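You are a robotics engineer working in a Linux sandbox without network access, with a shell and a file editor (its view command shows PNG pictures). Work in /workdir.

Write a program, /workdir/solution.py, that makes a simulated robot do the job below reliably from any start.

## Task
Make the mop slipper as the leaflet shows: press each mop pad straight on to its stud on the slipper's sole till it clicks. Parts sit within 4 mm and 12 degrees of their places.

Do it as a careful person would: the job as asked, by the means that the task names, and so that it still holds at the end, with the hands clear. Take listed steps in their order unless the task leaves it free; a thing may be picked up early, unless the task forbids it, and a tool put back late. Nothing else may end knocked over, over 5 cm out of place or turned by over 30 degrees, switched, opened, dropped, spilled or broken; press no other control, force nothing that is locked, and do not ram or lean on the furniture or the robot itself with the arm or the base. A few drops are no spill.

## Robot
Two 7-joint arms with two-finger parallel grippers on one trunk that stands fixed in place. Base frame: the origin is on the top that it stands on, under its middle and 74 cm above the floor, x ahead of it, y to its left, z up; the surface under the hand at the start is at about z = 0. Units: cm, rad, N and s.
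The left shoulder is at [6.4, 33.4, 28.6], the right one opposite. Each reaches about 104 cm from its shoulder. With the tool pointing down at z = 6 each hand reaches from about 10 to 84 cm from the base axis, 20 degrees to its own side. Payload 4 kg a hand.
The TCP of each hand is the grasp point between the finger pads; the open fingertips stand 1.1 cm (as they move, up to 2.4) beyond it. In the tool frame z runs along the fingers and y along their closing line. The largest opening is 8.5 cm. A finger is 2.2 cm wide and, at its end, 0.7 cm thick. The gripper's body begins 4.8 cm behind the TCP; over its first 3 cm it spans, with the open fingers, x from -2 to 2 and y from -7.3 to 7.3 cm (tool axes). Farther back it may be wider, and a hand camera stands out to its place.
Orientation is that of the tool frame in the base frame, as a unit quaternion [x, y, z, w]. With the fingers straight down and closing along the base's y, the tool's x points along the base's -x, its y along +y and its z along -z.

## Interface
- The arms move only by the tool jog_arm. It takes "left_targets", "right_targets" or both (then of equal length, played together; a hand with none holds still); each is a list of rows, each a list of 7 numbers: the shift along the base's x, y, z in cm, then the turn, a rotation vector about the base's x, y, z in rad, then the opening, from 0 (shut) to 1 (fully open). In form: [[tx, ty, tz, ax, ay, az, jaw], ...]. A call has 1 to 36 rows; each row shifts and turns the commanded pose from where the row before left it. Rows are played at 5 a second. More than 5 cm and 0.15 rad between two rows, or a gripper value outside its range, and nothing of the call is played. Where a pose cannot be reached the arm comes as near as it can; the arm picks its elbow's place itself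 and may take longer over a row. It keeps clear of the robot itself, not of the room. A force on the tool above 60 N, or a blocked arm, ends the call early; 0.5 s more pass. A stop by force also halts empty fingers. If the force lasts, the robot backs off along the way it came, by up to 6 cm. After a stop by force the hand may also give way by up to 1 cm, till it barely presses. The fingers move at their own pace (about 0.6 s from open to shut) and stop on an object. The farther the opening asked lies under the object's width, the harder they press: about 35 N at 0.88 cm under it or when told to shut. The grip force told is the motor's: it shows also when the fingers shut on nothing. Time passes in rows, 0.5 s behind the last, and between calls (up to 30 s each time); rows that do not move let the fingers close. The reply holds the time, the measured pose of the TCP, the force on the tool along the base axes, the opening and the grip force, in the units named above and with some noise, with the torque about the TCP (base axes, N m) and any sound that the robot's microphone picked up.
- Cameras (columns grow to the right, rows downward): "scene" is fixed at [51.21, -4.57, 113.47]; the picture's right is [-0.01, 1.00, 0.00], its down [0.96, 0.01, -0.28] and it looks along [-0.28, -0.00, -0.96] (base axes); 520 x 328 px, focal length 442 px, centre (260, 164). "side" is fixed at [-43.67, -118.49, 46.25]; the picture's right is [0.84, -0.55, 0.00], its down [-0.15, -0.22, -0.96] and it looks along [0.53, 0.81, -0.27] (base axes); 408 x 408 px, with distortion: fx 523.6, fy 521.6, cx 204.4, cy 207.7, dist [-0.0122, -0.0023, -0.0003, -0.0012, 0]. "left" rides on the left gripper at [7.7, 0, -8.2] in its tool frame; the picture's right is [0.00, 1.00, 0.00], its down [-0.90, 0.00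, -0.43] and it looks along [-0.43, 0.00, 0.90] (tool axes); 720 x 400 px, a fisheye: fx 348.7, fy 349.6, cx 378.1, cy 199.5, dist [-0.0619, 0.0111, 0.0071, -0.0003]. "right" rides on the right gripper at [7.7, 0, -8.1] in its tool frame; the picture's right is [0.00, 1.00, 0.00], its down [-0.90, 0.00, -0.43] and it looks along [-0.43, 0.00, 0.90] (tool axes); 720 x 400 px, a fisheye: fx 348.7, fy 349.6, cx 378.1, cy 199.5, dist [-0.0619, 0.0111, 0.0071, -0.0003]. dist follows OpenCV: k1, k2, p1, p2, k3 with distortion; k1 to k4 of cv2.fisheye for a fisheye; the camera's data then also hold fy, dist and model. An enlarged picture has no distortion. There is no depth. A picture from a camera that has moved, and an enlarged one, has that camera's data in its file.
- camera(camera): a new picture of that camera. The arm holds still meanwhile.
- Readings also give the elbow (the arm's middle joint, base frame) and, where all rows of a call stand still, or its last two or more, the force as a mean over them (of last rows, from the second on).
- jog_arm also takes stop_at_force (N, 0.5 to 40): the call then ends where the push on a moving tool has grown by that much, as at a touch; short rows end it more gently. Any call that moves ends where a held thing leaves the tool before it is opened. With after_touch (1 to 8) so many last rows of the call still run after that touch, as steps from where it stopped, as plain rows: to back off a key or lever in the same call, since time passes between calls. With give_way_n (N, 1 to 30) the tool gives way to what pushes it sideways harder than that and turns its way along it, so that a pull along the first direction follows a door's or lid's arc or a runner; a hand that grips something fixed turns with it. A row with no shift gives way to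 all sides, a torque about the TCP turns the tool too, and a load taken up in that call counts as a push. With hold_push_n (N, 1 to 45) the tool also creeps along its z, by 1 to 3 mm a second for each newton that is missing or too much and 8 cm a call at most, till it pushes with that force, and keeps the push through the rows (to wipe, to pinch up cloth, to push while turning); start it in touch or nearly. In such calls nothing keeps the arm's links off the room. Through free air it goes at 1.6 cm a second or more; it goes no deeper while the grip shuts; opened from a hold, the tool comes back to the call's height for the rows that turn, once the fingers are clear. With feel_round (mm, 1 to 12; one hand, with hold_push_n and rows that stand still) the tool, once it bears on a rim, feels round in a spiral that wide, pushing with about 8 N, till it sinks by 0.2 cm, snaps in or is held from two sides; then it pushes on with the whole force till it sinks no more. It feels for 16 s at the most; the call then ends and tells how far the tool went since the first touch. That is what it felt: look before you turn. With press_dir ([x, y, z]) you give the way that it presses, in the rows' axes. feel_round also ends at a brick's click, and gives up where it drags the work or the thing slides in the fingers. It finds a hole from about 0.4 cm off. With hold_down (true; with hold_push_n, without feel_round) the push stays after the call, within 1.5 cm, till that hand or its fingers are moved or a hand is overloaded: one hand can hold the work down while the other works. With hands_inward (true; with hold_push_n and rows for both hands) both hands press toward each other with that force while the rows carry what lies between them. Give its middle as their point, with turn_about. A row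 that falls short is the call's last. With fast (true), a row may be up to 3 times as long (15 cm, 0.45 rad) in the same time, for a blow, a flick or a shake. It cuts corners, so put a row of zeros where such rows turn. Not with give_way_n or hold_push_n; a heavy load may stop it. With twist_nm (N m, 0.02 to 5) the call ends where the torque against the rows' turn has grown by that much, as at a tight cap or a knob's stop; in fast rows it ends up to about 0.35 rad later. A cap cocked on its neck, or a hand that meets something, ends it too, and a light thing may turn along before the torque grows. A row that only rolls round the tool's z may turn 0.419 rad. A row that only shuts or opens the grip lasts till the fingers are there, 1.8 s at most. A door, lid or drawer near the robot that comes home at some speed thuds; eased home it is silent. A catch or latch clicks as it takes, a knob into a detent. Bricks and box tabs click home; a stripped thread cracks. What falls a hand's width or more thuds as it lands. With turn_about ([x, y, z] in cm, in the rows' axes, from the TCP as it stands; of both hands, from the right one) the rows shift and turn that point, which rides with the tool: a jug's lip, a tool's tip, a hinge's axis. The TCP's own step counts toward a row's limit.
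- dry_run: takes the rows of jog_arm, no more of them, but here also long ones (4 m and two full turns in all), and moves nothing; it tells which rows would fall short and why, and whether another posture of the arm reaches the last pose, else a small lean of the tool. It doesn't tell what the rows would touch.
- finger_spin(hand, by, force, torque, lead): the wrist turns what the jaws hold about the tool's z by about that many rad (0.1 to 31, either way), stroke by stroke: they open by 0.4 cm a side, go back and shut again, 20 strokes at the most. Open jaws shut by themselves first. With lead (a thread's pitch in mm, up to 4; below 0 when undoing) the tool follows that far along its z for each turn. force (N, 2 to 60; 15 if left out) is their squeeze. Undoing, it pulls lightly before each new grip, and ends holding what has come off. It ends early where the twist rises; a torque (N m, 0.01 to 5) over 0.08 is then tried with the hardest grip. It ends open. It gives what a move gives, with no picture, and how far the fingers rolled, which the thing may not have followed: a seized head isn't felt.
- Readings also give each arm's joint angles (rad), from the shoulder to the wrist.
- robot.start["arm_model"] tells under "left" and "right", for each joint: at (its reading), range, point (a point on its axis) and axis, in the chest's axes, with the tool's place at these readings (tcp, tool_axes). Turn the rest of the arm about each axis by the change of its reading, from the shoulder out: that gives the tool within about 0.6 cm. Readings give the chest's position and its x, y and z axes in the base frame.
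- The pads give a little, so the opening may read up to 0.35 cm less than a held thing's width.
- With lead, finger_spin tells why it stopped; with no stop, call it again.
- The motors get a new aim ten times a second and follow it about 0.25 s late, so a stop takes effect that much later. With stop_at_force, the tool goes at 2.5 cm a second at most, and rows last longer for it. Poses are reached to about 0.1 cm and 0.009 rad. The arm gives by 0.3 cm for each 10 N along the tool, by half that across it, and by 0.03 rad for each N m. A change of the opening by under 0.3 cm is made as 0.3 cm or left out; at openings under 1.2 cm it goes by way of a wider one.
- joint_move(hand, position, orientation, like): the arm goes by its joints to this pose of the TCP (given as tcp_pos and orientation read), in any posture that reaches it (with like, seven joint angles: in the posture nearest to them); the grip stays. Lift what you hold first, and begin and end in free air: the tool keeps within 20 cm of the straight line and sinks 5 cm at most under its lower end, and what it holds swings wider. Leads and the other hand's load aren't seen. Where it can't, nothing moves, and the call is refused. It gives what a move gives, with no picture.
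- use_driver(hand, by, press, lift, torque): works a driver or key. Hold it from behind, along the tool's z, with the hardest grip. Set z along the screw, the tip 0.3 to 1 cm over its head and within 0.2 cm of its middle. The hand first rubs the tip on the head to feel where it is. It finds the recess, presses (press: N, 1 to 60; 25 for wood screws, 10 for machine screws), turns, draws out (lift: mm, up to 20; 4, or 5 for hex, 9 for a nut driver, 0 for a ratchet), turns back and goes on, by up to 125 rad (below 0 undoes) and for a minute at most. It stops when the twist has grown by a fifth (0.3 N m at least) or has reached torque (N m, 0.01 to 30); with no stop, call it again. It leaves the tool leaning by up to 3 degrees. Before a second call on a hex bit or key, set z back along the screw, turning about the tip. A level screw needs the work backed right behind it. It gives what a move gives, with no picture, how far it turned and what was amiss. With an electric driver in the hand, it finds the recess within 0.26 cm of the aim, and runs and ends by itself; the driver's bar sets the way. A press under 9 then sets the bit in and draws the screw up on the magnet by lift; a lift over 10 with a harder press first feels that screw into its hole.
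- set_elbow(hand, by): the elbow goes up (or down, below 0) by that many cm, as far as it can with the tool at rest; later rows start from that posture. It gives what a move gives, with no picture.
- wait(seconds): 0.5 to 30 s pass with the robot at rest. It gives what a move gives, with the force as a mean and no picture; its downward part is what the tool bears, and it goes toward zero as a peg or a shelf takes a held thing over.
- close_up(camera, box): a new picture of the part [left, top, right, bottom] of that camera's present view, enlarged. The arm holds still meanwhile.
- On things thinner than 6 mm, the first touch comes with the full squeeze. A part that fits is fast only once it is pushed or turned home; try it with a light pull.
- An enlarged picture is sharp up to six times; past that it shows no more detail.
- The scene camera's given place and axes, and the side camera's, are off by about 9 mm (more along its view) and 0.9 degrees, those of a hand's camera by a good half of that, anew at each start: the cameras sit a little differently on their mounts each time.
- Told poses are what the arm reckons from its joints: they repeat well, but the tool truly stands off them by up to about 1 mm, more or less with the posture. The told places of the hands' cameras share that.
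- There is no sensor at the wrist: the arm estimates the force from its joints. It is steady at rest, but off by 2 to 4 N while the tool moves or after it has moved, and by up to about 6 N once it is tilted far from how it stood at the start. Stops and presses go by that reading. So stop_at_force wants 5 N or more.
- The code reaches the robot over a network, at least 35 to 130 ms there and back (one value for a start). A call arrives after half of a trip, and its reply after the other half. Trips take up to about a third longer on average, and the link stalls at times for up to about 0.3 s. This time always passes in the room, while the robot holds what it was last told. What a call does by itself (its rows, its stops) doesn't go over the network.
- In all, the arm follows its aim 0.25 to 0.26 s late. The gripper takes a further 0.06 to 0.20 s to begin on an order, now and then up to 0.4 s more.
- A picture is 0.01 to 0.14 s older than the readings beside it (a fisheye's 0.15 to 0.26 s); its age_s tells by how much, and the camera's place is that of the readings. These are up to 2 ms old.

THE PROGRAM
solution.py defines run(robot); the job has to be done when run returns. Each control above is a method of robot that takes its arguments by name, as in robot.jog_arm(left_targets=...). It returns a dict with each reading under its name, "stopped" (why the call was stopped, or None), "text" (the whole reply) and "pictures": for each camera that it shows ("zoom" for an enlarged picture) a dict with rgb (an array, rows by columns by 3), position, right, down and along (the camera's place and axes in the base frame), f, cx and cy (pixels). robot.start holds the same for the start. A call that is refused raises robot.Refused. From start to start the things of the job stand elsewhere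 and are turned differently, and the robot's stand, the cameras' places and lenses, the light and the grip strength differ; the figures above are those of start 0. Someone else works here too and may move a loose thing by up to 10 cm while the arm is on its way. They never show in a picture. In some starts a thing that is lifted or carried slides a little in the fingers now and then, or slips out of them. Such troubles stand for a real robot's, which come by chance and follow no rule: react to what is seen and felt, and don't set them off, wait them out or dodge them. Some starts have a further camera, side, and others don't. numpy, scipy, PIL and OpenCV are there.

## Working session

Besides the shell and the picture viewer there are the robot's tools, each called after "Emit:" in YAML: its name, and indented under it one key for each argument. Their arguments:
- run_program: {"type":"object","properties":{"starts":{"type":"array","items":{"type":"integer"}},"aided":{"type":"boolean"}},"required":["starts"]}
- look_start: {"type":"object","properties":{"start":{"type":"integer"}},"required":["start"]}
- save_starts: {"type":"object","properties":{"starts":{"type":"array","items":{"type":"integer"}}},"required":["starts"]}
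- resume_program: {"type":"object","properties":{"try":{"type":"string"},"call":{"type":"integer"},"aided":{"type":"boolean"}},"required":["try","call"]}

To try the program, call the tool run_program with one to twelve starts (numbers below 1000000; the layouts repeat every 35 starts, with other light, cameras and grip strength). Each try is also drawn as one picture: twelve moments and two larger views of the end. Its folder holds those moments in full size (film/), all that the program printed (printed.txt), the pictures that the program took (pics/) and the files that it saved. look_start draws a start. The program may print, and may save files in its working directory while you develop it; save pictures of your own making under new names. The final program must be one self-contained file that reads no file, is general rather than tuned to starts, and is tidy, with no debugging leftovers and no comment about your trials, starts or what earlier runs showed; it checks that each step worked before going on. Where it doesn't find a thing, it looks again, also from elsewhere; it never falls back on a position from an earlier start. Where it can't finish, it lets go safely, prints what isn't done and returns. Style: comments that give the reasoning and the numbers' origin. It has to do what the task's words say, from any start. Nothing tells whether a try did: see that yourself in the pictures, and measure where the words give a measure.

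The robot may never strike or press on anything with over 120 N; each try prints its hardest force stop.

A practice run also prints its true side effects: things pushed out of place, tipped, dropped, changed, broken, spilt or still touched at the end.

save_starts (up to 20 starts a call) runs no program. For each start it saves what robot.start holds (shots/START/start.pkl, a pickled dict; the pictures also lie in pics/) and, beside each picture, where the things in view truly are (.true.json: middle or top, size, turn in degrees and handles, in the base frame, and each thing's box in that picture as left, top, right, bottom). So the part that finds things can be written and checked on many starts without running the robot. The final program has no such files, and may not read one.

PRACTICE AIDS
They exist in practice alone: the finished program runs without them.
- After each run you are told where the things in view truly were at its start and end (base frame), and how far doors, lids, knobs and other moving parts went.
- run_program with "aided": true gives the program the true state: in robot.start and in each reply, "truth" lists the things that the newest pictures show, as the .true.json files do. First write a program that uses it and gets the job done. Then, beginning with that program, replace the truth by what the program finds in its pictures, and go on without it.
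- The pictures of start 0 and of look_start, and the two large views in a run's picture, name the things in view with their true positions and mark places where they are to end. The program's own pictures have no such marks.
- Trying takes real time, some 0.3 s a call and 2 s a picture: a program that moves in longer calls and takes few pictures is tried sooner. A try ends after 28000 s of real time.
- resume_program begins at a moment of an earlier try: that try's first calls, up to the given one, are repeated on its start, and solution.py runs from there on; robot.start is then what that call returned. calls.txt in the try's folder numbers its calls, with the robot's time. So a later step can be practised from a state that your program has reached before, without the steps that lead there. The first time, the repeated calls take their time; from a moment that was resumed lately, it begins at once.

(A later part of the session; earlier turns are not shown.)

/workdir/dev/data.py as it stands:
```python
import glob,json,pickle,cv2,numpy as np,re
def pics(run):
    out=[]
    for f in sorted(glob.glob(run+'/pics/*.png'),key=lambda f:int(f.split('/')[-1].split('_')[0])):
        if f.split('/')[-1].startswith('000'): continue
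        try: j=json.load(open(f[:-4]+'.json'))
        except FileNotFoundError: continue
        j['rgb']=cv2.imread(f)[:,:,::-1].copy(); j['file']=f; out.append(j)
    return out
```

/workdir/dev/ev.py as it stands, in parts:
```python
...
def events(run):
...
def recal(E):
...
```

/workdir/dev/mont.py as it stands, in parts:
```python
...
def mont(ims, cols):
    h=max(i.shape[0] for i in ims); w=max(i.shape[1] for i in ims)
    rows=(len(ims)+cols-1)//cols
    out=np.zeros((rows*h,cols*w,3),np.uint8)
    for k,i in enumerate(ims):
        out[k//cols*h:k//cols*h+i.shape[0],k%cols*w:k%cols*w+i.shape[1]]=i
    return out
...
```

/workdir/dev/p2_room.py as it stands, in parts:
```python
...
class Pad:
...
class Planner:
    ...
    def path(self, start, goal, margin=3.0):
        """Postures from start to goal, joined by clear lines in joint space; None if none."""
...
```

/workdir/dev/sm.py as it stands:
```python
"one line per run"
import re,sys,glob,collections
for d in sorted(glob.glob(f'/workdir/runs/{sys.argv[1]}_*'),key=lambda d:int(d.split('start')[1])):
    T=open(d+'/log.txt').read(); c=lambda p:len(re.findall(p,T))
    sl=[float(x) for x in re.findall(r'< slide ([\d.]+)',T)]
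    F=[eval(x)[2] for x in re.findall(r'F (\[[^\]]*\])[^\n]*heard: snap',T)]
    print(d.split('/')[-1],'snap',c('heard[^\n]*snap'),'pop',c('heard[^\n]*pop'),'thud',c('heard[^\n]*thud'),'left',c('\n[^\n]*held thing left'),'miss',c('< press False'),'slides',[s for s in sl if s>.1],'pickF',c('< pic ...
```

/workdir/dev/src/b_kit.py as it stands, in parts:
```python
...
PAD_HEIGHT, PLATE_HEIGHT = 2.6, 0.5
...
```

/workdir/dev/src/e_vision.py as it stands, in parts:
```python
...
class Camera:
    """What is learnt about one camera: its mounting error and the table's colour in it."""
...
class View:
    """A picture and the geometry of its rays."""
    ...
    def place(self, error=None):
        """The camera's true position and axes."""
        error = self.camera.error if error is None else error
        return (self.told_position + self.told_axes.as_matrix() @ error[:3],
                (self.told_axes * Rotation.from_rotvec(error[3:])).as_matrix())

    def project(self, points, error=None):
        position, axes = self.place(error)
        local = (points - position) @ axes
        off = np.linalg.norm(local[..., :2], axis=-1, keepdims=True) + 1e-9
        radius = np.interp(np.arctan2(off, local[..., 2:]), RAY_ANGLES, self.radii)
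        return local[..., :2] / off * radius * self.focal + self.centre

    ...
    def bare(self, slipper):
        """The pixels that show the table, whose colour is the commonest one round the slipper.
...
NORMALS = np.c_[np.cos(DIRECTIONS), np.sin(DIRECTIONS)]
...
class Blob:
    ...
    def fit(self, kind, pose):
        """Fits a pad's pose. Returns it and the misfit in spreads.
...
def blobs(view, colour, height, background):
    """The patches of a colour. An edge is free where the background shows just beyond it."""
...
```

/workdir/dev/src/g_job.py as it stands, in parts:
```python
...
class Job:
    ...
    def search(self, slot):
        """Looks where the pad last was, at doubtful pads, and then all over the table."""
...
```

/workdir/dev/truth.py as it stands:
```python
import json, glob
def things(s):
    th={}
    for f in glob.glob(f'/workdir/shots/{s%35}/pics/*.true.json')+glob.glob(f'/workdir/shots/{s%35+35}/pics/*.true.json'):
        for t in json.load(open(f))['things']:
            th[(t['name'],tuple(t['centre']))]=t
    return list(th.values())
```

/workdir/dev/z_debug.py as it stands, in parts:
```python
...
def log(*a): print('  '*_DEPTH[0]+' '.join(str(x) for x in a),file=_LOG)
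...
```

Emit:
run_program:
  starts: [8,9,11,12,13,14,15,17]
  aided: true

```text
start 8: the program ran to its end; ended at 426 s after 280 calls; force stops 0; side effects: none; picture: runs/018_start8/film.png
truly, at the start (base frame, cm): teal heel mop pad middle [44.2, 37.9, 1.3], turned 117.0 degrees; red long mop pad middle [42.4, 55.9, 1.3], turned -31.0 degrees; teal square mop pad middle [34.5, -20.4, 1.3], turned 29.0 degrees; red square mop pad middle [21.9, 55.5, 1.3], turned 162.0 degrees; red square mop pad middle [22.9, -17.2, 1.3], turned -169.0 degrees; teal square mop pad middle [35.0, 39.6, 1.3], turned 128.0 degrees; teal square mop pad middle [39.5, -8.7, 1.3], turned -45.0 degrees; red square mop pad middle [28.9, -6.8, 1.3], turned 53.0 degrees; red toe mop pad middle [45.6, 16.1, 1.3], turned 34.0 degrees; studded slipper middle [32.1, 17.6, 4.9], turned -90.0 degrees; leaflet middle [63.3, 11.5, 13.3], turned -93.0 degrees
truly, at the end (base frame, cm): teal heel mop pad middle [32.0, 28.8, 9.5], turned -89.0 degrees; red long mop pad middle [32.0, 24.1, 9.5], turned -91.0 degrees; teal square mop pad middle [34.2, 10.6, 9.5], turned 89.0 degrees; red square mop pad middle [29.7, 10.6, 9.5], turned 0.0 degrees; red square mop pad middle [34.2, 15.1, 9.5], turned -91.0 degrees; teal square mop pad middle [34.3, 19.6, 9.5], turned 90.0 degrees; teal square mop pad middle [29.7, 15.1, 9.5], turned -1.0 degrees; red square mop pad middle [29.8, 19.6, 9.5], turned 89.0 degrees; red toe mop pad middle [32.4, 5.9, 9.5], turned -93.0 degrees

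start 9: the program ran to its end; ended at 581 s after 360 calls; force stops 0; side effects: none; picture: runs/018_start9/film.png
truly, at the start (base frame, cm): teal heel mop pad middle [76.6, -10.5, 1.3], turned -11.0 degrees; red long mop pad middle [100.6, -3.2, 1.3], turned 79.0 degrees; teal square mop pad middle [18.3, 15.5, 1.3], turned 2.0 degrees; red square mop pad middle [62.3, -14.9, 1.3], turned 134.0 degrees; red square mop pad middle [48.6, 21.3, 1.3], turned 53.0 degrees; teal square mop pad middle [71.9, 12.3, 1.3], turned -38.0 degrees; teal square mop pad middle [9.5, 8.9, 1.3], turned 20.0 degrees; red square mop pad middle [18.9, -4.9, 1.3], turned -92.0 degrees; red toe mop pad middle [38.8, -12.6, 1.3], turned -48.0 degrees; studded slipper middle [52.9, 1.0, 4.9], turned 179.0 degrees; leaflet middle [58.2, -29.4, 13.3], turned 179.0 degrees
truly, at the end (base frame, cm): teal heel mop pad middle [64.2, 1.0, 9.5], turned 179.0 degrees; red long mop pad middle [59.5, 1.1, 9.5], turned 179.0 degrees; teal square mop pad middle [55.0, -1.1, 9.5], turned -91.0 degrees; red square mop pad middle [55.0, 3.4, 9.5], turned 179.0 degrees; red square mop pad middle [50.5, -1.0, 9.5], turned 89.0 degrees; teal square mop pad middle [46.0, -1.0, 9.5], turned -91.0 degrees; teal square mop pad middle [50.5, 3.5, 9.5], turned -1.0 degrees; red square mop pad middle [46.0, 3.5, 9.5], turned -1.0 degrees; red toe mop pad middle [41.3, 0.9, 9.5], turned 177.0 degrees

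start 11: the program ran to its end; ended at 484 s after 315 calls; force stops 0; side effects: none; picture: runs/018_start11/film.png
truly, at the start (base frame, cm): teal heel mop pad middle [37.4, 37.7, 1.3], turned -148.0 degrees; red long mop pad middle [39.7, 25.5, 1.3], turned -66.0 degrees; teal square mop pad middle [42.3, -19.0, 1.3], turned -119.0 degrees; red square mop pad middle [18.1, 20.0, 1.3], turned 114.0 degrees; red square mop pad middle [19.3, -32.5, 1.3], turned -118.0 degrees; teal square mop pad middle [13.0, 7.9, 1.3], turned 20.0 degrees; teal square mop pad middle [42.1, -11.4, 1.3], turned -155.0 degrees; red square mop pad middle [40.9, -45.4, 1.3], turned -14.0 degrees; red toe mop pad middle [16.4, -6.6, 1.3], turned 14.0 degrees; studded slipper middle [30.4, 1.6, 4.9], turned -87.0 degrees; leaflet middle [61.8, 5.6, 13.3], turned -87.0 degrees
truly, at the end (base frame, cm): teal heel mop pad middle [29.6, 12.8, 9.5], turned -85.0 degrees; red long mop pad middle [29.9, 8.1, 9.5], turned -86.0 degrees; teal square mop pad middle [28.2, -1.0, 9.5], turned -87.0 degrees; red square mop pad middle [28.5, -5.5, 9.5], turned 93.0 degrees; red square mop pad middle [27.9, 3.5, 9.5], turned -87.0 degrees; teal square mop pad middle [32.4, 3.8, 9.5], turned 93.0 degrees; teal square mop pad middle [33.0, -5.2, 9.5], turned -178.0 degrees; red square mop pad middle [32.7, -0.7, 9.5], turned 4.0 degrees; red toe mop pad middle [31.6, -10.0, 9.5], turned -88.0 degrees

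start 12: the program ran to its end; ended at 463 s after 296 calls; force stops 0; side effects: none; picture: runs/018_start12/film.png
truly, at the start (base frame, cm): teal heel mop pad middle [40.1, 41.3, 1.3], turned 110.0 degrees; red long mop pad middle [30.6, 50.6, 1.3], turned -159.0 degrees; teal square mop pad middle [25.4, -18.9, 1.3], turned -140.0 degrees; red square mop pad middle [44.7, 12.1, 1.3], turned -147.0 degrees; red square mop pad middle [41.0, -27.6, 1.3], turned 145.0 degrees; teal square mop pad middle [38.5, 31.5, 1.3], turned -17.0 degrees; teal square mop pad middle [32.2, -34.3, 1.3], turned -167.0 degrees; red square mop pad middle [11.7, -25.9, 1.3], turned -176.0 degrees; red toe mop pad middle [53.3, -23.1, 1.3], turned 64.0 degrees; leaflet middle [64.3, 7.8, 13.3], turned -91.0 degrees; studded slipper middle [32.5, 3.6, 4.9], turned -92.0 degrees
truly, at the end (base frame, cm): teal heel mop pad middle [32.6, 14.8, 9.5], turned -91.0 degrees; red long mop pad middle [32.5, 10.1, 9.5], turned 89.0 degrees; teal square mop pad middle [30.1, 1.2, 9.5], turned -92.0 degrees; red square mop pad middle [30.2, 5.7, 9.5], turned 178.0 degrees; red square mop pad middle [34.6, 1.1, 9.5], turned 179.0 degrees; teal square mop pad middle [34.7, 5.6, 9.5], turned -92.0 degrees; teal square mop pad middle [34.5, -3.4, 9.5], turned -91.0 degrees; red square mop pad middle [30.0, -3.3, 9.5], turned 88.0 degrees; red toe mop pad middle [32.6, -8.1, 9.5], turned -93.0 degrees

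start 13: the program ran to its end; ended at 460 s after 278 calls; force stops 0; side effects: none; picture: runs/018_start13/film.png
truly, at the start (base frame, cm): teal heel mop pad middle [21.0, -16.4, 1.3], turned 40.0 degrees; red long mop pad middle [5.9, 10.6, 1.3], turned 14.0 degrees; teal square mop pad middle [68.4, 16.8, 1.3], turned -20.0 degrees; red square mop pad middle [-9.5, 4.0, 1.3], turned 137.0 degrees; red square mop pad middle [79.8, -6.8, 1.3], turned -121.0 degrees; teal square mop pad middle [38.0, 14.7, 1.3], turned -169.0 degrees; teal square mop pad middle [52.2, -11.4, 1.3], turned 148.0 degrees; red square mop pad middle [72.2, 4.3, 1.3], turned -148.0 degrees; red toe mop pad middle [39.6, -10.1, 1.3], turned 105.0 degrees; studded slipper middle [41.3, 2.0, 4.9], turned 4.0 degrees; leaflet middle [52.9, 31.9, 13.3], turned 4.0 degrees
truly, at the end (base frame, cm): teal heel mop pad middle [30.1, 0.9, 9.5], turned 4.0 degrees; red long mop pad middle [34.7, 1.3, 9.5], turned 3.0 degrees; teal square mop pad middle [44.6, 0.2, 9.8], turned -76.0 degrees; red square mop pad middle [43.5, 4.3, 9.5], turned -86.0 degrees; teal square mop pad middle [39.0, 3.9, 9.5], turned -176.0 degrees; teal square mop pad middle [44.2, -6.7, 1.8], turned -133.0 degrees; red square mop pad middle [39.4, -0.6, 9.5], turned -85.0 degrees; red toe mop pad middle [39.6, -10.1, 1.3], turned 104.0 degrees
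Not done: no hand gets at the teal square pad for the stud at (2.25, -2.25)

start 14: the program ran to its end; ended at 724 s after 408 calls; force stops 0; side effects: none; picture: runs/018_start14/film.png
truly, at the start (base frame, cm): teal heel mop pad middle [23.9, 37.0, 1.3], turned -166.0 degrees; red long mop pad middle [5.6, 18.6, 1.3], turned 129.0 degrees; teal square mop pad middle [20.0, -29.0, 1.3], turned -155.0 degrees; red square mop pad middle [27.9, 24.0, 1.3], turned -20.0 degrees; red square mop pad middle [28.6, -40.6, 1.3], turned 18.0 degrees; teal square mop pad middle [9.2, -2.9, 1.3], turned 106.0 degrees; teal square mop pad middle [28.8, -27.4, 1.3], turned 94.0 degrees; red square mop pad middle [45.3, -39.4, 1.3], turned 175.0 degrees; red toe mop pad middle [37.3, -10.3, 1.3], turned 178.0 degrees; leaflet middle [52.1, 0.3, 13.3], turned -87.0 degrees; studded slipper middle [25.6, -3.7, 4.9], turned -87.0 degrees; grey denim patch middle [43.3, -67.6, 1.9], turned -106.0 degrees; dark denim patch middle [32.3, -68.0, 1.9], turned -65.0 degrees
truly, at the end (base frame, cm): teal heel mop pad middle [24.8, 7.5, 9.5], turned -84.0 degrees; red long mop pad middle [25.1, 2.9, 9.5], turned 93.0 degrees; teal square mop pad middle [27.6, -1.5, 9.5], turned -87.0 degrees; red square mop pad middle [23.1, -1.8, 9.5], turned -86.0 degrees; red square mop pad middle [38.9, -31.0, 1.3], turned 59.0 degrees; teal square mop pad middle [9.2, -2.9, 1.3], turned 106.0 degrees; teal square mop pad middle [28.8, -27.4, 1.3], turned 94.0 degrees; red square mop pad middle [9.1, 7.8, 1.3], turned 30.0 degrees; red toe mop pad middle [37.3, -10.3, 1.3], turned 178.0 degrees; studded slipper middle [25.6, -3.9, 4.9], turned -87.0 degrees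; leaflet middle [52.1, 0.3, 13.3], turned -87.0 degrees
Not done: the red square pad for the stud at (2.25, 2.25) didn't click on

start 15: the program ran to its end; ended at 982 s after 568 calls; force stops 0; side effects: none; picture: runs/018_start15/film.png
truly, at the start (base frame, cm): teal heel mop pad middle [36.5, 39.0, 1.3], turned 163.0 degrees; red long mop pad middle [33.9, 54.4, 1.3], turned 42.0 degrees; teal square mop pad middle [20.9, -7.1, 1.3], turned 137.0 degrees; red square mop pad middle [41.0, 22.5, 1.3], turned -31.0 degrees; red square mop pad middle [33.9, -28.1, 1.3], turned 175.0 degrees; teal square mop pad middle [16.6, 18.3, 1.3], turned -88.0 degrees; teal square mop pad middle [47.4, -26.3, 1.3], turned -105.0 degrees; red square mop pad middle [43.6, 7.8, 1.3], turned 34.0 degrees; red toe mop pad middle [22.4, -17.1, 1.3], turned 146.0 degrees; leaflet middle [60.6, 5.6, 13.3], turned -78.0 degrees; studded slipper middle [30.0, 11.5, 4.9], turned -84.0 degrees
truly, at the end (base frame, cm): teal heel mop pad middle [28.6, 22.7, 9.5], turned -83.0 degrees; red long mop pad middle [29.2, 18.0, 9.5], turned -83.0 degrees; teal square mop pad middle [31.9, 13.8, 9.5], turned -174.0 degrees; red square mop pad middle [12.0, 5.0, 1.3], turned -90.0 degrees; red square mop pad middle [33.0, 9.1, 9.8], turned -83.0 degrees; teal square mop pad middle [16.6, 18.3, 1.3], turned -88.0 degrees; teal square mop pad middle [47.4, -26.3, 1.3], turned -105.0 degrees; red square mop pad middle [27.4, 13.3, 9.5], turned 6.0 degrees; red toe mop pad middle [22.4, -17.1, 1.3], turned 146.0 degrees
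Not done: the red square pad for the stud at (2.25, 2.25) didn't click on

start 17: the program ran to its end; ended at 519 s after 311 calls; force stops 0; side effects: none; picture: runs/018_start17/film.png
truly, at the start (base frame, cm): teal heel mop pad middle [19.4, 67.9, 1.3], turned -116.0 degrees; red long mop pad middle [48.8, 91.6, 1.3], turned -116.0 degrees; teal square mop pad middle [40.2, 15.4, 1.3], turned -14.0 degrees; red square mop pad middle [20.0, 41.6, 1.3], turned -82.0 degrees; red square mop pad middle [33.3, 19.6, 1.3], turned -177.0 degrees; teal square mop pad middle [28.6, 67.6, 1.3], turned -129.0 degrees; teal square mop pad middle [18.8, 16.1, 1.3], turned -1.0 degrees; red square mop pad middle [27.0, 1.6, 1.3], turned 162.0 degrees; red toe mop pad middle [42.6, 1.1, 1.3], turned -44.0 degrees; studded slipper middle [34.8, 45.9, 4.9], turned -96.0 degrees; leaflet middle [59.8, 54.3, 13.3], turned -79.0 degrees; dark denim patch middle [30.7, -18.6, 1.9], turned -74.0 degrees; grey denim patch middle [41.6, -20.0, 1.9], turned -116.0 degrees
truly, at the end (base frame, cm): teal heel mop pad middle [35.8, 57.1, 9.5], turned -95.0 degrees; red long mop pad middle [35.3, 52.5, 9.5], turned -96.0 degrees; teal square mop pad middle [32.1, 43.8, 9.5], turned 84.0 degrees; red square mop pad middle [31.7, 39.3, 9.5], turned -96.0 degrees; red square mop pad middle [32.6, 48.2, 9.5], turned -96.0 degrees; teal square mop pad middle [37.1, 47.8, 9.5], turned 174.0 degrees; teal square mop pad middle [36.1, 38.8, 9.5], turned 83.0 degrees; red square mop pad middle [36.6, 43.3, 9.5], turned -96.0 degrees; red toe mop pad middle [33.9, 34.3, 9.5], turned -96.0 degrees
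```

```bash
cd /workdir; python3 dev/sm.py 018; cat dev/brief.sh
```

```text
018_start8 snap 9 pop 0 thud 0 left 0 miss 0 slides [] pickF 0 unmeasured 0 setdown 0 search 0 refused 0 nostud 0 Fmax 23.1 after [] 
018_start9 snap 9 pop 0 thud 0 left 0 miss 0 slides [] pickF 3 unmeasured 2 setdown 3 search 0 refused 0 nostud 0 Fmax 23.0 after [] 
018_start11 snap 9 pop 0 thud 0 left 0 miss 0 slides [0.19] pickF 2 unmeasured 0 setdown 1 search 0 refused 0 nostud 0 Fmax 24.4 after [] 
018_start12 snap 9 pop 0 thud 0 left 0 miss 0 slides [] pickF 0 unmeasured 0 setdown 1 search 0 refused 0 nostud 0 Fmax 23.7 after [] 
018_start13 snap 5 pop 0 thud 0 left 2 miss 0 slides [] pickF 2 unmeasured 1 setdown 3 search 1 refused 0 nostud 0 Fmax 25.3 after [] Not done: no hand gets at the teal square pad for the stud at (2.25, -2.25)
018_start14 snap 4 pop 0 thud 0 left 0 miss 0 slides [0.18, 0.25] pickF 1 unmeasured 13 setdown 17 search 0 refused 0 nostud 0 Fmax 23.0 after [] Not done: the red square pad for the stud at (2.25, 2.25) didn't click on
018_start15 snap 4 pop 0 thud 0 left 3 miss 0 slides [0.18, 0.16, 0.16, 0.36, 0.27] pickF 1 unmeasured 0 setdown 17 search 1 refused 0 nostud 12 Fmax 21.8 after [] Not done: the red square pad for the stud at (2.25, 2.25) didn't click on
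018_start17 snap 9 pop 0 thud 0 left 0 miss 0 slides [] pickF 1 unmeasured 0 setdown 3 search 0 refused 0 nostud 0 Fmax 21.6 after [] 
#!/bin/bash
# compact view of a log
grep -E "fit_pad|grasp|pick |set_down|< fit|measure_hold|slide|measure_stud|heard|< press|mount |REFUSED|search |survey|Error|reach|blocked|too much|left the|again|check|rescue" /workdir/runs/$1/log.txt | grep -v "> pick\|< fit_pad\|grasp None\|< pick True\|< mount True\|> mount\|< press True\|< set_down True"| cut -c1-${2:-150}
```

```bash
cd /workdir; grep -n "held thing left" -B6 -A5 runs/018_start13/log.txt | cut -c1-260; echo ------; grep -n "held thing left" -B4 -A2 runs/018_start15/log.txt | cut -c1-220
```

```text
210-    < measure_pad [48.9, -20.23, 0.97] 
211-    < measure_hold H[turn -179.3 socket [-0.04 -0.01  4.21]] 
212-    #127 jog r 219.6 [48.89, -20.22, 13.27] F [-0.2, -1.7, -0.1] w 3.16 39.0  
213-  < pick True 
214-  > mount  right 2 
215-    #128 joi r 221.2 [39.65, -2.53, 17.48] F [1.2, -1.8, 1.9] w 0.0 13.2  
216:    #129 jog r 221.7 [39.64, -2.52, 17.45] F [0.8, -2.2, 1.2] w 0.0 28.2 ['stopped in row 1 (right hand): the held thing left the tool; the commanded pose is now the measured one'] stopped in row 1 (right hand): the held thing left the tool; the commanded 
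217-  < mount False 
218-  < mounting_grasp G[right teal square (38.27 14.59 10.7) b0.21 turn 270 tilt 0.00 mount c2.8] 
219-  > pick  G[right teal square (38.27 14.59 10.7) b0.21 turn 270 tilt 0.00 mount c2.8]
220-    #130 jog r 223.7 [39.65, -2.54, 17.44] F [0.8, -2.3, 1.1] w 5.05 0.1  
221-    #131 joi r 225.3 [37.27, 7.69, 15.52] F [0.7, -2.8, -0.5] w 5.05 0.1  
--
434-    #267 jog l 446.5 [50.51, 0.33, 17.39] F [0.2, -0.6, -0.7] w 3.16 39.4  
435-    #268 jog l 447.5 [50.52, 0.33, 17.4] F [0.2, -0.6, -0.6] w 3.16 39.2  
436-    #269 close_up left  [('teal heel', [30.1, 0.9, 9.5], 4.0, 0), ('red long', [34.7, 1.3, 9.5], 3.0, 0), ('teal square', [50.5, 0.3, 14.5], -86.0, 0), ('red square', [43.5, 4.3, 9.5], -86.0, 0), ('teal square', [39.0, 3.9, 9.5], -176.0, 0), ('teal square'
437-    < slide 0.00 
438-    < sight_studs keys[5, 6, 7] 
439-    < measure_stud [43.87, -0.17, 8.3] [41.45, 1.9, 4.68]
440:    #270 jog l 448.9 [43.94, -0.11, 17.42] F [0.8, 0.3, -0.4] w 0.0 31.6 ['stopped in row 3 (left hand): the held thing left the tool; the commanded pose is now the measured one'] stopped in row 3 (left hand): the held thing left the tool; the commanded po
441-    #271 jog l 449.8 [43.94, -0.04, 19.44] F [0.0, 0.6, -0.3] w 0.0 31.6  
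442-    #272 jog l 451.0 [50.44, 0.48, 17.32] F [-0.5, 0.7, -0.2] w 0.0 31.6  
443-  < mount False 
444-  > search  the teal square pad for the stud at (2.25, -2.25)
445-    #273 joi l 453.9 [56.43, 16.55, 41.56] F [-0.5, 1.2, 0.2] w 0.0 31.8  
------
197-    #114 jog l 200.9 [15.01, 4.9, 4.18] F [0.7, -0.2, 1.0] w 3.16 28.9  
198-    #115 close_up left  [('teal heel', [28.6, 22.8, 9.5], -83.0, 0)]
199-    < measure_pad [14.93, 4.9, 4.19] 
200-    < measure_hold H[turn -89.4 socket [-0.06  0.05  4.18]] 
201:    #116 jog l 203.1 [15.0, 4.93, 13.27] F [0.1, -0.5, 0.8] w 0.0 22.5 ['stopped in row 7 (left hand): the held thing left the tool; the commanded pose is now the measured one'] stopped in row 7 (left hand): the held
202-  < pick False 
203-  > search  the red long pad for the stud at (-6.75, 0)
--
356-  < mount False 
357-  > set_down  left 4
358-    < mounting_grasp G[left red square (15.00 5.00 -30.0) b0.30 turn 180 tilt 0.00 mount c2.8] 
359-    #214 joi l 338.4 [15.06, 5.02, 13.16] F [-1.2, 0.9, 1.1] w 3.16 28.6  
360:    #215 jog l 339.9 [15.03, 5.02, 10.97] F [0.7, -1.3, 1.4] w 0.0 23.4 ['stopped in row 6 (left hand): the held thing left the tool; the commanded pose is now the measured one'] stopped in row 6 (left hand): the hel
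361-    #216 jog l 340.9 [15.05, 5.0, 13.2] F [-0.4, -0.1, -0.5] w 0.0 22.9  
362-  < set_down True 
--
419-    < slide 0.00 
420-    < sight_studs keys[4, 5, 6, 7] 
421-    < measure_stud [32.39, 9.31, 8.3] [29.89, 11.26, 276.5]
422-    #253 jog l 403.1 [32.34, 9.13, 17.46] F [-0.5, -0.9, 2.5] w 3.16 28.6  
423:    #254 jog l 405.0 [32.37, 9.1, 13.87] F [-0.8, -0.9, 2.3] w 0.36 2.8 ['stopped in row 8 (left hand): the held thing left the tool; the commanded pose is now the measured one'] stopped in row 8 (left hand): the hel
424-    #255 jog l 406.8 [32.36, 9.14, 19.44] F [-0.6, -0.3, 1.0] w 0.0 22.1  
425-    #256 jog l 408.1 [33.16, 2.64, 17.42] F [-0.2, 0.6, 0.9] w 0.0 21.3  
```

```bash
cd /workdir; grep -n "measure_pad None" -B5 -A1 runs/018_start14/log.txt | cut -c1-200 | sed -n 1,30p; ls runs/018_start14/pics | wc -l
```

```text
349-    #211 jog r 381.3 [9.07, 7.88, 13.17] F [-2.1, 0.7, 0.9] w 5.05 0.0  
350-    #212 jog r 385.7 [9.0, 7.86, 4.22] F [-1.3, 0.8, 1.1] w 5.05 0.1  
351-    #213 jog r 387.5 [9.0, 7.87, 4.24] F [-1.3, 0.8, 1.1] w 3.16 36.8  
352-    #214 jog r 388.6 [9.0, 7.87, 4.24] F [-1.3, 0.8, 1.2] w 3.16 36.9  
353-    #215 close_up right  [('teal heel', [24.8, 7.5, 9.5], -84.0, 0), ('red long', [25.1, 2.9, 9.5], 93.0, 0), ('teal square', [27.6, -1.5, 9.5], -87.0, 0), ('red square', [23.1, -1.8, 9.5], -86.0,
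354:    < measure_pad None 
355-    < measure_hold H[turn 0.1 socket [0.04 0.02 4.24]] 
--
372-    #225 jog r 405.4 [9.0, 8.12, 13.17] F [-0.9, 0.4, 0.9] w 5.05 0.1  
373-    #226 jog r 409.8 [9.04, 8.03, 4.22] F [-0.9, 0.4, 0.5] w 5.05 0.1  
374-    #227 jog r 411.6 [9.02, 8.03, 4.19] F [-0.9, 0.4, 0.8] w 3.19 36.4  
375-    #228 jog r 412.6 [9.02, 8.03, 4.19] F [-0.9, 0.3, 0.8] w 3.19 36.4  
376-    #229 close_up right  [('teal heel', [24.8, 7.5, 9.5], -84.0, 0), ('red long', [25.1, 2.9, 9.5], 93.0, 0), ('teal square', [27.6, -1.5, 9.5], -87.0, 0), ('red square', [23.1, -1.8, 9.5], -86.0,
377:    < measure_pad None 
378-    < measure_hold H[turn 0.1 socket [-0.01 -0.04  4.19]] 
--
395-    #239 jog r 429.6 [8.99, 7.94, 13.1] F [-0.2, 1.8, 0.2] w 5.05 0.1  
396-    #240 jog r 434.0 [9.01, 7.96, 4.25] F [-2.0, 0.3, 1.4] w 5.05 0.1  
397-    #241 jog r 435.9 [9.02, 7.97, 4.27] F [-1.9, 0.4, 1.5] w 3.19 36.8  
398-    #242 jog r 436.9 [9.02, 7.97, 4.27] F [-2.0, 0.4, 1.5] w 3.19 36.4  
399-    #243 close_up right  [('teal heel', [24.8, 7.5, 9.5], -84.0, 0), ('red long', [25.1, 2.9, 9.5], 93.0, 0), ('teal square', [27.6, -1.5, 9.5], -87.0, 0), ('red square', [23.1, -1.8, 9.5], -86.0,
400:    < measure_pad None 
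401-    < measure_hold H[turn 0.1 socket [0.03 0.   4.27]] 
--
418-    #253 jog r 453.8 [8.97, 8.0, 13.16] F [-1.3, 0.8, -1.7] w 5.05 0.0  
419-    #254 jog r 458.2 [8.97, 8.04, 4.22] F [-2.2, 0.9, 0.8] w 5.05 0.0  
420-    #255 jog r 460.0 [8.99, 8.02, 4.22] F [-1.8, 1.1, 1.0] w 3.19 36.4  
421-    #256 jog r 461.0 [8.99, 8.02, 4.22] F [-1.8, 1.1, 1.1] w 3.19 36.9  
422-    #257 close_up right  [('teal heel', [24.8, 7.5, 9.5], -84.0, 0), ('red long', [25.1, 2.9, 9.5], 93.0, 0), ('teal square', [27.6, -1.5, 9.5], -87.0, 0), ('red square', [23.1, -1.8, 9.5], -86.0,
423:    < measure_pad None 
132
```

```bash
cd /workdir; ls runs/018_start14/pics | sed -n 50,80p | tr '\n' ' '; cat dev/mont.py; cat dev/ev.py; cat dev/lib.py | head -40
```

```text
113_zoom.png 119_zoom.json 119_zoom.png 143_zoom.json 143_zoom.png 149_zoom.json 149_zoom.png 154_zoom.json 154_zoom.png 178_zoom.json 178_zoom.png 183_zoom.json 183_zoom.png 189_zoom.json 189_zoom.png 195_zoom.json 195_zoom.png 212_zoom.json 212_zoom.png 225_zoom.json 225_zoom.png 230_zoom.json 230_zoom.png 237_zoom.json 237_zoom.png 247_zoom.json 247_zoom.png 252_zoom.json 252_zoom.png 262_zoom.json 262_zoom.png import pickle, sys, numpy as np, cv2
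def mont(ims, cols):
    h=max(i.shape[0] for i in ims); w=max(i.shape[1] for i in ims)
    rows=(len(ims)+cols-1)//cols
    out=np.zeros((rows*h,cols*w,3),np.uint8)
    for k,i in enumerate(ims):
        out[k//cols*h:k//cols*h+i.shape[0],k%cols*w:k%cols*w+i.shape[1]]=i
    return out
if __name__=='__main__':
    for j in range(0,36,12):
        ims=[]
        for s in range(j,j+12):
            st=pickle.load(open(f'shots/{s}/start.pkl','rb'))
            im=st['pictures']['scene']['rgb'][:,:,::-1].copy()
            cv2.putText(im,str(s),(5,20),0,0.7,(255,0,255),2)
            ims.append(im)
        cv2.imwrite(f'dev/scene_{j}.png',mont(ims,3))
from lib import *
import re
def events(run):
    P=pics(f'/workdir/runs/{run}'); L=open(f'/workdir/runs/{run}/log.txt').read().split('\n'); out=[]; ctx=None; slot=None; tcp={}
    for i,l in enumerate(L):
        m=re.search(r'#(\d+) j\w+ (.) [\d.]+ (\[.*?\]) F (\[.*?\]) w ([\d.]+)',l)
        if m: tcp[m[2]]=(np.array(eval(m[3])),float(m[5]))
        if re.match(r' *> (survey|pick|mount|search|find_slipper|set_down)',l): ctx=l.split()[1]; head=l
        if '> fit_pad' in l: slot=int(l.split()[-1])
        m=re.search(r'#(\d+) (close_up|camera) (\w+) *(.*)',l)
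        if m:
            tr=m[4][m[4].find("[('"):] if "[('" in m[4] else '[]'
            after=[]
            for k in L[i+1:]:
                if re.search(r'#\d+',k): break
                after.append(k.strip())
            out.append(dict(n=int(m[1]),pic=P[len(out)],side=m[3],ctx=ctx,head=head,slot=slot,tcp=tcp.get(m[3][0]),truth=eval(tr),after=after,line=i))
    return out,L
def tool_of(e):
    "tool axes from the wide-box picture (centre column 378 => nearly the camera's own axes)"
    p=e['pic']; r=np.array(p['right']); 
    y=r*[1,1,0]; y/=np.linalg.norm(y); z=np.array([0,0,-1.]); return np.c_[np.cross(y,z),y,z]
def recal(E):
    cams={h:Camera(h) for h in ('left','right','scene')}; S={'left':[],'right':[]}; pose=None; first={}
    for k,e in enumerate(E):
        if e['ctx']=='survey' and 'model' not in e['pic']:
            txt=' '.join(e['after']+E[k+1]['after']); m=re.search(r'calibrate \((\[.*?\])',txt)
            if not m: continue
            v=View(e['pic'],cams[e['side']]); m2=re.search(r'search_slipper \((\[.*?\])',txt)
            high=np.linalg.norm(v.told_position[2])>40
            p=search_slipper(v,np.array(eval(m[1])),20)[0] if high else pose
            st=sight_studs(v,p,range(9))
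            if len(st)>=5:
                S[e['side']].append((v,list(st),v.project(np.array(list(st.values()))))); pose,mis=calibrate(cams[e['side']],S[e['side']],p)
    return cams,S,pose
import glob
exec(''.join(open(f).read() for f in sorted(glob.glob('/workdir/dev/src/[a-g]_*.py'))))
from data import pics
from truth import things
from mont import mont
import pickle,time,json
def truth_of(s):
    T=things(s); sl=[t for t in T if 'slipper' in t['name']][0]
    return T,np.array([*sl['centre'][:2],np.radians(sl['yaw'])])
def true_pads(T):
    out=[]
    for t in T:
        if 'mop pad' in t['name']:
            c,k=t['name'].split()[:2]; o=SHAPES[k].outline; pose=np.array([*t['centre'][:2],np.radians(t['yaw'])])
            out.append(Pad(c,k,np.r_[placed(pose,-(o.min(0)+o.max(0))/2),pose[2]]))
    return out
def survey_views(s):
    CAL=pickle.load(open('/workdir/dev/cal11.pkl','rb')); P=pics(f'/workdir/runs/011_start{s}')
    cams={h:Camera(h) for h in ('left','right','scene')}; cams['left'].error,cams['right'].error,sides=CAL[s]
    return [View(P[0],cams['scene'])]+[View(p,cams[h]) for p,h in zip(P[2:],sides) if 'model' in p]
STARTS=[101,107,109,114,117,118,122,125,126,134,137,139]
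```

```bash
cd /workdir/dev; cat data.py; cat > /tmp/v1.py <<'EOF'
import sys; sys.path.insert(0,'/workdir/dev')
from ev import *
ims=[]
for run in ['018_start14','018_start9','018_start13','017_start3']:
    E,L=events(run)
    cams,S,pose=recal(E)
    for e in E:
        if e['ctx']=='survey' and 'model' in e['pic']: View(e['pic'],cams[e['side']]).bare(pose)
    k=0
    for e in E:
        if any('measure_pad None' in a for a in e['after']):
            k+=1
            if k>2 or (k>1 and '14' in run): continue
            v=View(e['pic'],cams[e['side']]); bare=v.bare(pose)
            m=re.search(r'(red|teal) (\w+) \(([-\d.]+) ([-\d.]+) ([-\d.]+)',e['head'])
            pad=Pad(m[1],m[2],np.array([float(m[3]),float(m[4]),np.radians(float(m[5]))]))
            middle = v.project(np.r_[pad.pose[:2], PAD_HEIGHT / 2])
            b=min(blobs(v,pad.colour,0,bare),key=lambda b:np.linalg.norm(b.pixels.mean(0)-middle))
            p,mis=b.fit(pad.kind,pad.pose); near=NORMALS@(v.place()[0][:2]-p[:2])>0
            print(run,e['n'],pad.kind,p.round(2),mis,b.free[near].mean())
            im=e['pic']['rgb'][:,:,::-1].copy(); im[~bare]//=2
            for px,f in zip(b.pixels,b.free): cv2.circle(im,tuple(int(x) for x in px),3,(0,255,0) if f else (255,0,255),-1)
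            ims.append(cv2.resize(im,(400,400)))
cv2.imwrite('/tmp/a.png',mont(ims,3))
EOF
python3 /tmp/v1.py
```

```text
import glob,json,pickle,cv2,numpy as np,re
def pics(run):
    out=[]
    for f in sorted(glob.glob(run+'/pics/*.png'),key=lambda f:int(f.split('/')[-1].split('_')[0])):
        if f.split('/')[-1].startswith('000'): continue
        try: j=json.load(open(f[:-4]+'.json'))
        except FileNotFoundError: continue
        j['rgb']=cv2.imread(f)[:,:,::-1].copy(); j['file']=f; out.append(j)
    return out
018_start14 215 square [ 8.98  7.94 -2.61] 0.4103567893694894 0.19444444444444445
018_start9 62 heel [ 68.83 -10.66  -0.12] 0.28217866991411994 0.1388888888888889
018_start9 180 square [ 62.3  -14.88   0.8 ] 0.636274353853571 0.5
018_start13 139 square [38.07 14.76  0.14] 0.18753672627009194 0.05555555555555555
017_start3 319 toe [43.95  0.11  0.93] 1.6670239093126646 0.7777777777777778
```

View /tmp/a.png

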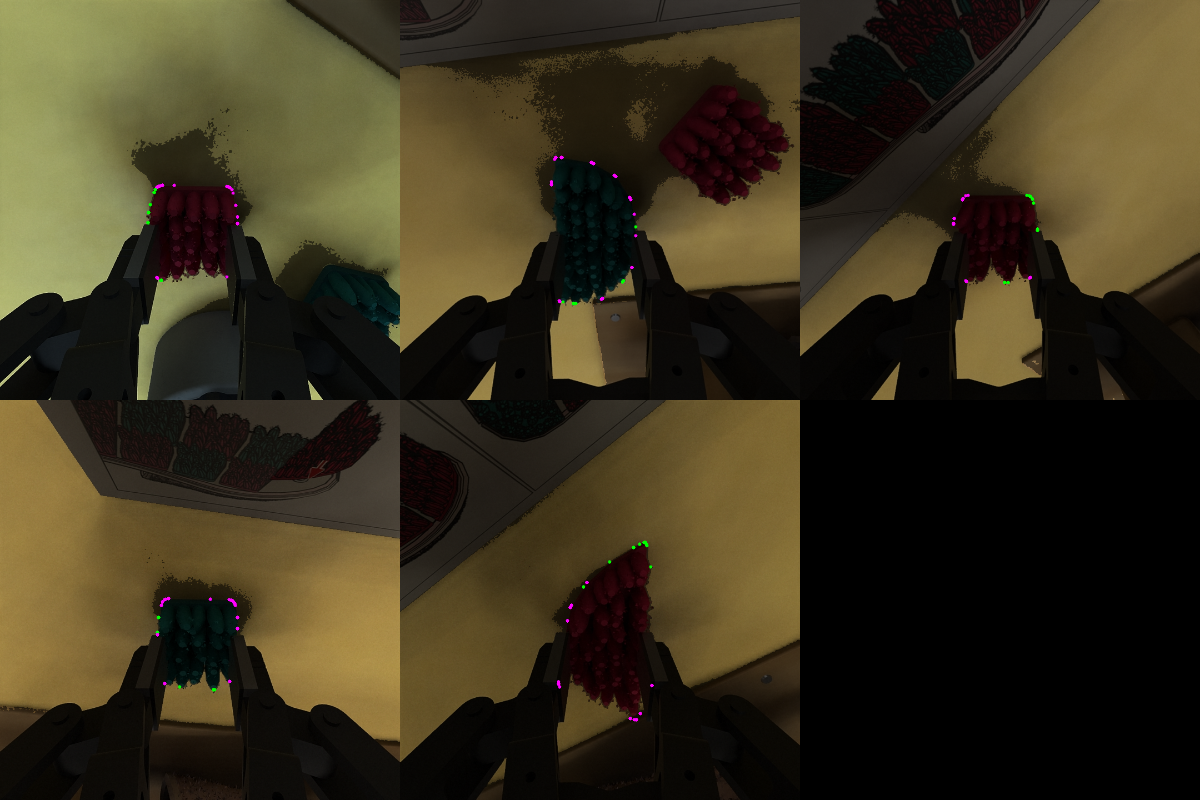

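```bash
cd /workdir/dev; cat > cache.py <<'EOF'
from ev import *
import os
def load(run):
    E,L=events(run); f=f'/tmp/cal_{run}.pkl'
    if not os.path.exists(f):
        cams,S,pose=recal(E)
        pickle.dump(({k:c.error for k,c in cams.items()},pose),open(f,'wb'))
    er,pose=pickle.load(open(f,'rb')); cams={k:Camera(k) for k in er}
    for k in er: cams[k].error=er[k]
    for e in E:
        e['view']=lambda e=e: View(e['pic'],cams[e['side']])
        if cams[e['side']].table is None and (e['side']=='scene' or 'model' in e['pic']): e['view']().bare(pose)
    return E,L,cams,pose
EOF
cat > /tmp/v2.py <<'EOF'
import sys; sys.path.insert(0,'/workdir/dev')
from cache import *
for run in ['018_start14','018_start9','018_start13','017_start3','018_start8','018_start11','018_start12','018_start15','018_start17']:
    E,L,cams,pose=load(run); O={'left':[],'right':[]}
    for e in E:
        if any('measure_pad' in a for a in e['after']):
            v=e['view']()
            logs = np.log(cv2.GaussianBlur(v.rgb, (0, 0), 1.0) + 4)
            col = np.dstack([logs[..., (0, 2)] - logs[..., 1:2], v.grey])-v.camera.table
            m=re.search(r'(red|teal) (\w+) \(([-\d.]+) ([-\d.]+) ([-\d.]+)',e['head'])
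            pad=Pad(m[1],m[2],np.array([float(m[3]),float(m[4]),np.radians(float(m[5]))]))
            middle = v.project(np.r_[pad.pose[:2], PAD_HEIGHT / 2])
            b=min(blobs(v,pad.colour,0,v.bare(pose)),key=lambda b:np.linalg.norm(b.pixels.mean(0)-middle))
            d=v.place()[0][:2]-pad.pose[:2]; k=np.argmax(NORMALS@d)
            px=b.pixels[k].astype(int)
            O[e['side']].append((pad.colour[0],col[px[1]-10,px[0]]))
    for h in O:
        if O[h]: print(run,h,cams[h].table.round(2),' '.join('%s(%.2f %.2f %.2f)'%(c,*o) for c,o in sorted(O[h],key=lambda o:o[1][2])[:3]))
EOF
python3 /tmp/v2.py
```

```text
018_start14 left [ 0.09 -0.52  5.22] t(0.01 -0.05 -0.59)
018_start14 right [-0.03 -0.43  5.14] r(0.17 -0.18 -1.07) r(0.18 -0.18 -1.05) r(0.19 -0.19 -1.04)
018_start9 left [ 0.18 -0.57  5.14] t(0.04 -0.14 -0.89) r(0.08 -0.01 -0.78) r(0.09 -0.02 -0.76)
018_start9 right [ 0.14 -0.52  5.1 ] t(0.06 -0.11 -0.97) t(0.01 -0.09 -0.78) r(0.04 -0.04 -0.76)
018_start13 left [ 0.26 -0.64  5.07] t(0.02 -0.05 -0.60) t(0.00 0.01 -0.27)
018_start13 right [ 0.17 -0.61  5.15] t(0.02 -0.19 -1.15) r(0.10 -0.06 -0.87) r(0.10 -0.05 -0.83)
017_start3 left [ 0.17 -0.66  4.85] t(0.04 -0.16 -1.02) r(0.12 -0.05 -0.70) t(-0.01 -0.05 -0.63)
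017_start3 right [ 0.16 -0.6   4.89] r(0.05 -0.01 -0.68) t(0.01 -0.04 -0.64) t(0.01 0.02 -0.56)
018_start8 left [ 0.15 -0.57  5.13] r(0.09 -0.01 -0.86) r(0.10 -0.03 -0.71) t(0.01 -0.05 -0.69)
018_start11 left [ 0.13 -0.57  5.15] r(0.11 -0.01 -0.68) t(0.00 -0.05 -0.51) t(-0.01 0.01 -0.33)
018_start11 right [ 0.14 -0.55  5.21] t(0.01 -0.03 -1.04) t(-0.00 -0.03 -0.60) r(0.08 -0.03 -0.54)
018_start12 left [ 0.11 -0.56  5.05] r(0.11 -0.03 -0.88) r(0.08 -0.03 -0.81) t(0.02 -0.03 -0.74)
018_start12 right [ 0.14 -0.57  4.95] r(0.04 0.03 -0.48) t(-0.00 -0.00 -0.43) r(0.02 0.02 -0.30)
018_start15 left [ 0.13 -0.53  5.02] r(0.15 -0.04 -0.98) t(0.00 -0.06 -0.83) r(0.06 0.00 -0.73)
018_start17 left [ 0.17 -0.56  5.15] r(0.14 -0.12 -0.80) r(0.09 -0.07 -0.59) t(-0.01 -0.03 -0.52)
```

```bash
cd /workdir; for r in runs/018_* runs/017_*; do echo == $r; grep -n "< pick False" -B2 $r/log.txt | grep -v "pick False\|^--" | cut -c1-130; done
```

```text
== runs/018_start11
96-    #51 jog l 98.2 [37.45, 37.73, 4.2] F [1.5, -0.7, 0.8] w 5.44 0.1  
97-    #52 jog l 100.1 [37.42, 37.7, 13.25] F [1.1, -0.5, -0.9] w 5.44 0.0  
104-    #56 close_up left  
105-    < note_pads None red square (41.06 -45.44 77.0) b0.29; red square (18.17 20.00 23.5) b0.24; red toe (15.90 -6.72 15.8) b0.
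== runs/018_start12
== runs/018_start13
187-    #112 jog r 199.5 [52.19, -11.62, 4.23] F [1.1, -1.7, 1.5] w 4.97 0.1  
188-    #113 jog r 201.5 [52.19, -11.64, 13.29] F [-1.1, -2.1, -1.0] w 4.97 0.0  
195-    #117 close_up right  [('teal heel', [30.1, 0.9, 9.5], 4.0, 0), ('red long', [34.7, 1.3, 9.5], 3.0, 0)]
196-    < note_pads None red square (72.29 4.00 31.7) b0.20; red square (79.80 -7.09 58.3) b0.20; teal square (38.27 14.59 10.7) b
== runs/018_start14
244-    #147 close_up right  [('teal heel', [24.8, 7.5, 9.5], -84.0, 0), ('red long', [25.1, 2.9, 9.5], 93.0, 0), ('teal square', 
245-    < note_pads None red square (45.27 -39.65 -6.3) b0.26; red toe (38.08 -10.43 177.8) b0.16; teal square (9.45 -2.72 16.5) b
== runs/018_start15
200-    < measure_hold H[turn -89.4 socket [-0.06  0.05  4.18]] 
201-    #116 jog l 203.1 [15.0, 4.93, 13.27] F [0.1, -0.5, 0.8] w 0.0 22.5 ['stopped in row 7 (left hand): the held thing left the
== runs/018_start17
143-    #80 close_up left  [('teal heel', [35.9, 57.2, 9.5], -96.0, 0)]
144-    < note_pads None red square (26.68 1.47 71.9) b0.27; red toe (41.88 1.21 -44.5) b0.23; teal square (18.55 16.06 -1.9) b0.2
== runs/018_start8
== runs/018_start9
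94-    #48 jog r 89.8 [76.28, -10.95, 3.38] F [-0.4, -0.6, 1.5] w 5.45 0.1  
95-    #49 jog r 91.7 [75.67, -13.54, 11.98] F [0.8, -1.4, 0.0] w 5.45 0.1  
103-    #53 close_up right  
104-    < note_pads None red long (100.41 -2.46 80.5) b0.30; teal square (9.24 8.41 21.7) b0.28; red square (18.86 -5.12 -2.5) b0.
203-    #116 close_up right  [('teal heel', [64.2, 1.0, 9.5], 179.0, 0)]
204-    < note_pads None teal square (9.24 8.41 21.7) b0.28; red square (18.86 -5.12 -2.5) b0.26; red toe (38.48 -12.30 -47.7) b0.
== runs/017_start3
436-    #264 close_up right  [('teal heel', [31.7, 18.4, 9.5], -92.0, 0), ('red long', [31.5, 13.7, 9.5], -93.0, 0), ('teal square
437-    < note_pads None red toe (44.22 0.10 53.0) b0.15; red square (28.03 41.13 18.8) b0.06
```

```bash
cd /workdir; ls dev | tr '\n' ' '; echo; ls runs | tr '\n' ' '; echo; ls runs/015*/; grep -l "start.pkl" dev/*.py | tr '\n' ' '; tail -3 runs/018_start13/calls.txt; sed -n 125,130p runs/018_start13/calls.txt | cut -c1-150; python3 -c "
import json;print(json.load(open('shots/13/pics/000_scene.true.json'))[0] if isinstance(json.load(open('shots/13/pics/000_scene.true.json')),list) else str(json.load(open('shots/13/pics/000_scene.true.json')))[:600])"; tail -8 runs/018_start13/log.txt | cut -c1-700
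```

```text
a.txt b.txt ba.py base.py brief.sh build.sh cache.py cal11.pkl cal13.pkl cal5.pkl cam.py data.py e1.py e10.py e2.py e3.py e4.py e5.py e6.py e7.py e8.py e9.py ed.py ev.py exp_base.py f1.py holds13.pkl hv.py lay.py layouts.png lib.py m1.py m2.py m3.py mont.py p0_head.py p0b_kit.py p1_kin.py p2_room.py pr.py rows.pkl scene_0.png scene_12.png scene_24.png sm.py src t1.py t10.py t11.py t12.py t13.py t2.py t3.py t3b.py t4.py t5.py t6.py t7.py t8.py t9.py truth.py v.png v2.png x_common.py z_debug.py 
003_start0 004_start0 005_start0 006_start0 007_start0 008_start0 009_start0 010_start0 011_start101 011_start107 011_start109 011_start114 011_start117 011_start118 011_start122 011_start125 011_start126 011_start134 011_start137 011_start139 012_start0 013_start1 013_start10 013_start2 013_start3 013_start4 013_start5 013_start6 013_start7 013_start8 013_start9 014_start1 015_start1 016_start11 016_start12 016_start13 016_start14 016_start17 016_start3 016_start8 016_start9 017_start3 018_start11 018_start12 018_start13 018_start14 018_start15 018_start17 018_start8 018_start9 
calls.txt
film.png
log.txt
printed.txt
solution.py
dev/ba.py dev/f1.py dev/lay.py dev/m2.py dev/mont.py dev/t1.py dev/t6.py 276 457.9 s joint_move
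277 460.1 s joint_move
278 460.2 s camera
125 217.5 s jog_arm
126 217.5 s close_up
127 219.6 s jog_arm
128 221.2 s joint_move
129 221.7 s jog_arm
130 223.7 s jog_arm
{'time_s': 0.0, 'things': [{'name': 'teal heel mop pad', 'centre': [21.0, -16.4, 1.3], 'size': [4.4, 8.3, 2.6], 'yaw': 40.0, 'tilt': 0, 'foot_top_z': [0.0, 2.6], 'box': [171, 244, 200, 272]}, {'name': 'red long mop pad', 'centre': [5.9, 10.6, 1.3], 'size': [4.0, 8.3, 2.6], 'yaw': 14.0, 'tilt': 0, 'foot_top_z': [0.0, 2.6], 'box': [102, 155, 127, 188]}, {'name': 'teal square mop pad', 'centre': [68.4, 16.8, 1.3], 'size': [4.0, 4.0, 2.6], 'yaw': -20.0, 'tilt': 0, 'foot_top_z': [0.0, 2.6], 'box': [324, 104, 341, 121]}, {'name': 'red square mop pad', 'centre': [-9.5, 4.0, 1.3], 'size': [4.0, 4.0, 2
    < note_pads None red square (-9.42 4.11 47.0) b1.06; red toe (39.78 -10.61 104.2) b0.07
    #276 joi l 457.9 [45.24, 54.3, 44.68] F [-1.4, 0.1, 0.1] w 0.0 31.4  
    #277 joi l 460.1 [12.07, 67.85, 46.04] F [-1.1, 0.6, 0.3] w 0.0 31.2  
    #278 camera scene  [('teal heel', [30.1, 0.9, 9.5], 4.0, 0), ('red long', [34.7, 1.3, 9.5], 3.0, 0), ('teal square', [44.6, 0.2, 9.8], -76.0, 10), ('red square', [43.5, 4.3, 9.5], -86.0, 0), ('teal square', [39.0, 3.9, 9.5], -176.0, 0), ('teal square', [44.2, -6.7, 1.8], -133.0, 101), ('red square', [39.4, -0.6, 9.5], -85.0, 0)]
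    < note_pads None red square (-9.42 4.11 47.0) b1.06; red toe (39.78 -10.61 104.2) b0.07; teal square (43.26 -8.07 41.3) b1.67
  < search None 
  < mounting_grasp None 
  < fetching_grasp None 
```

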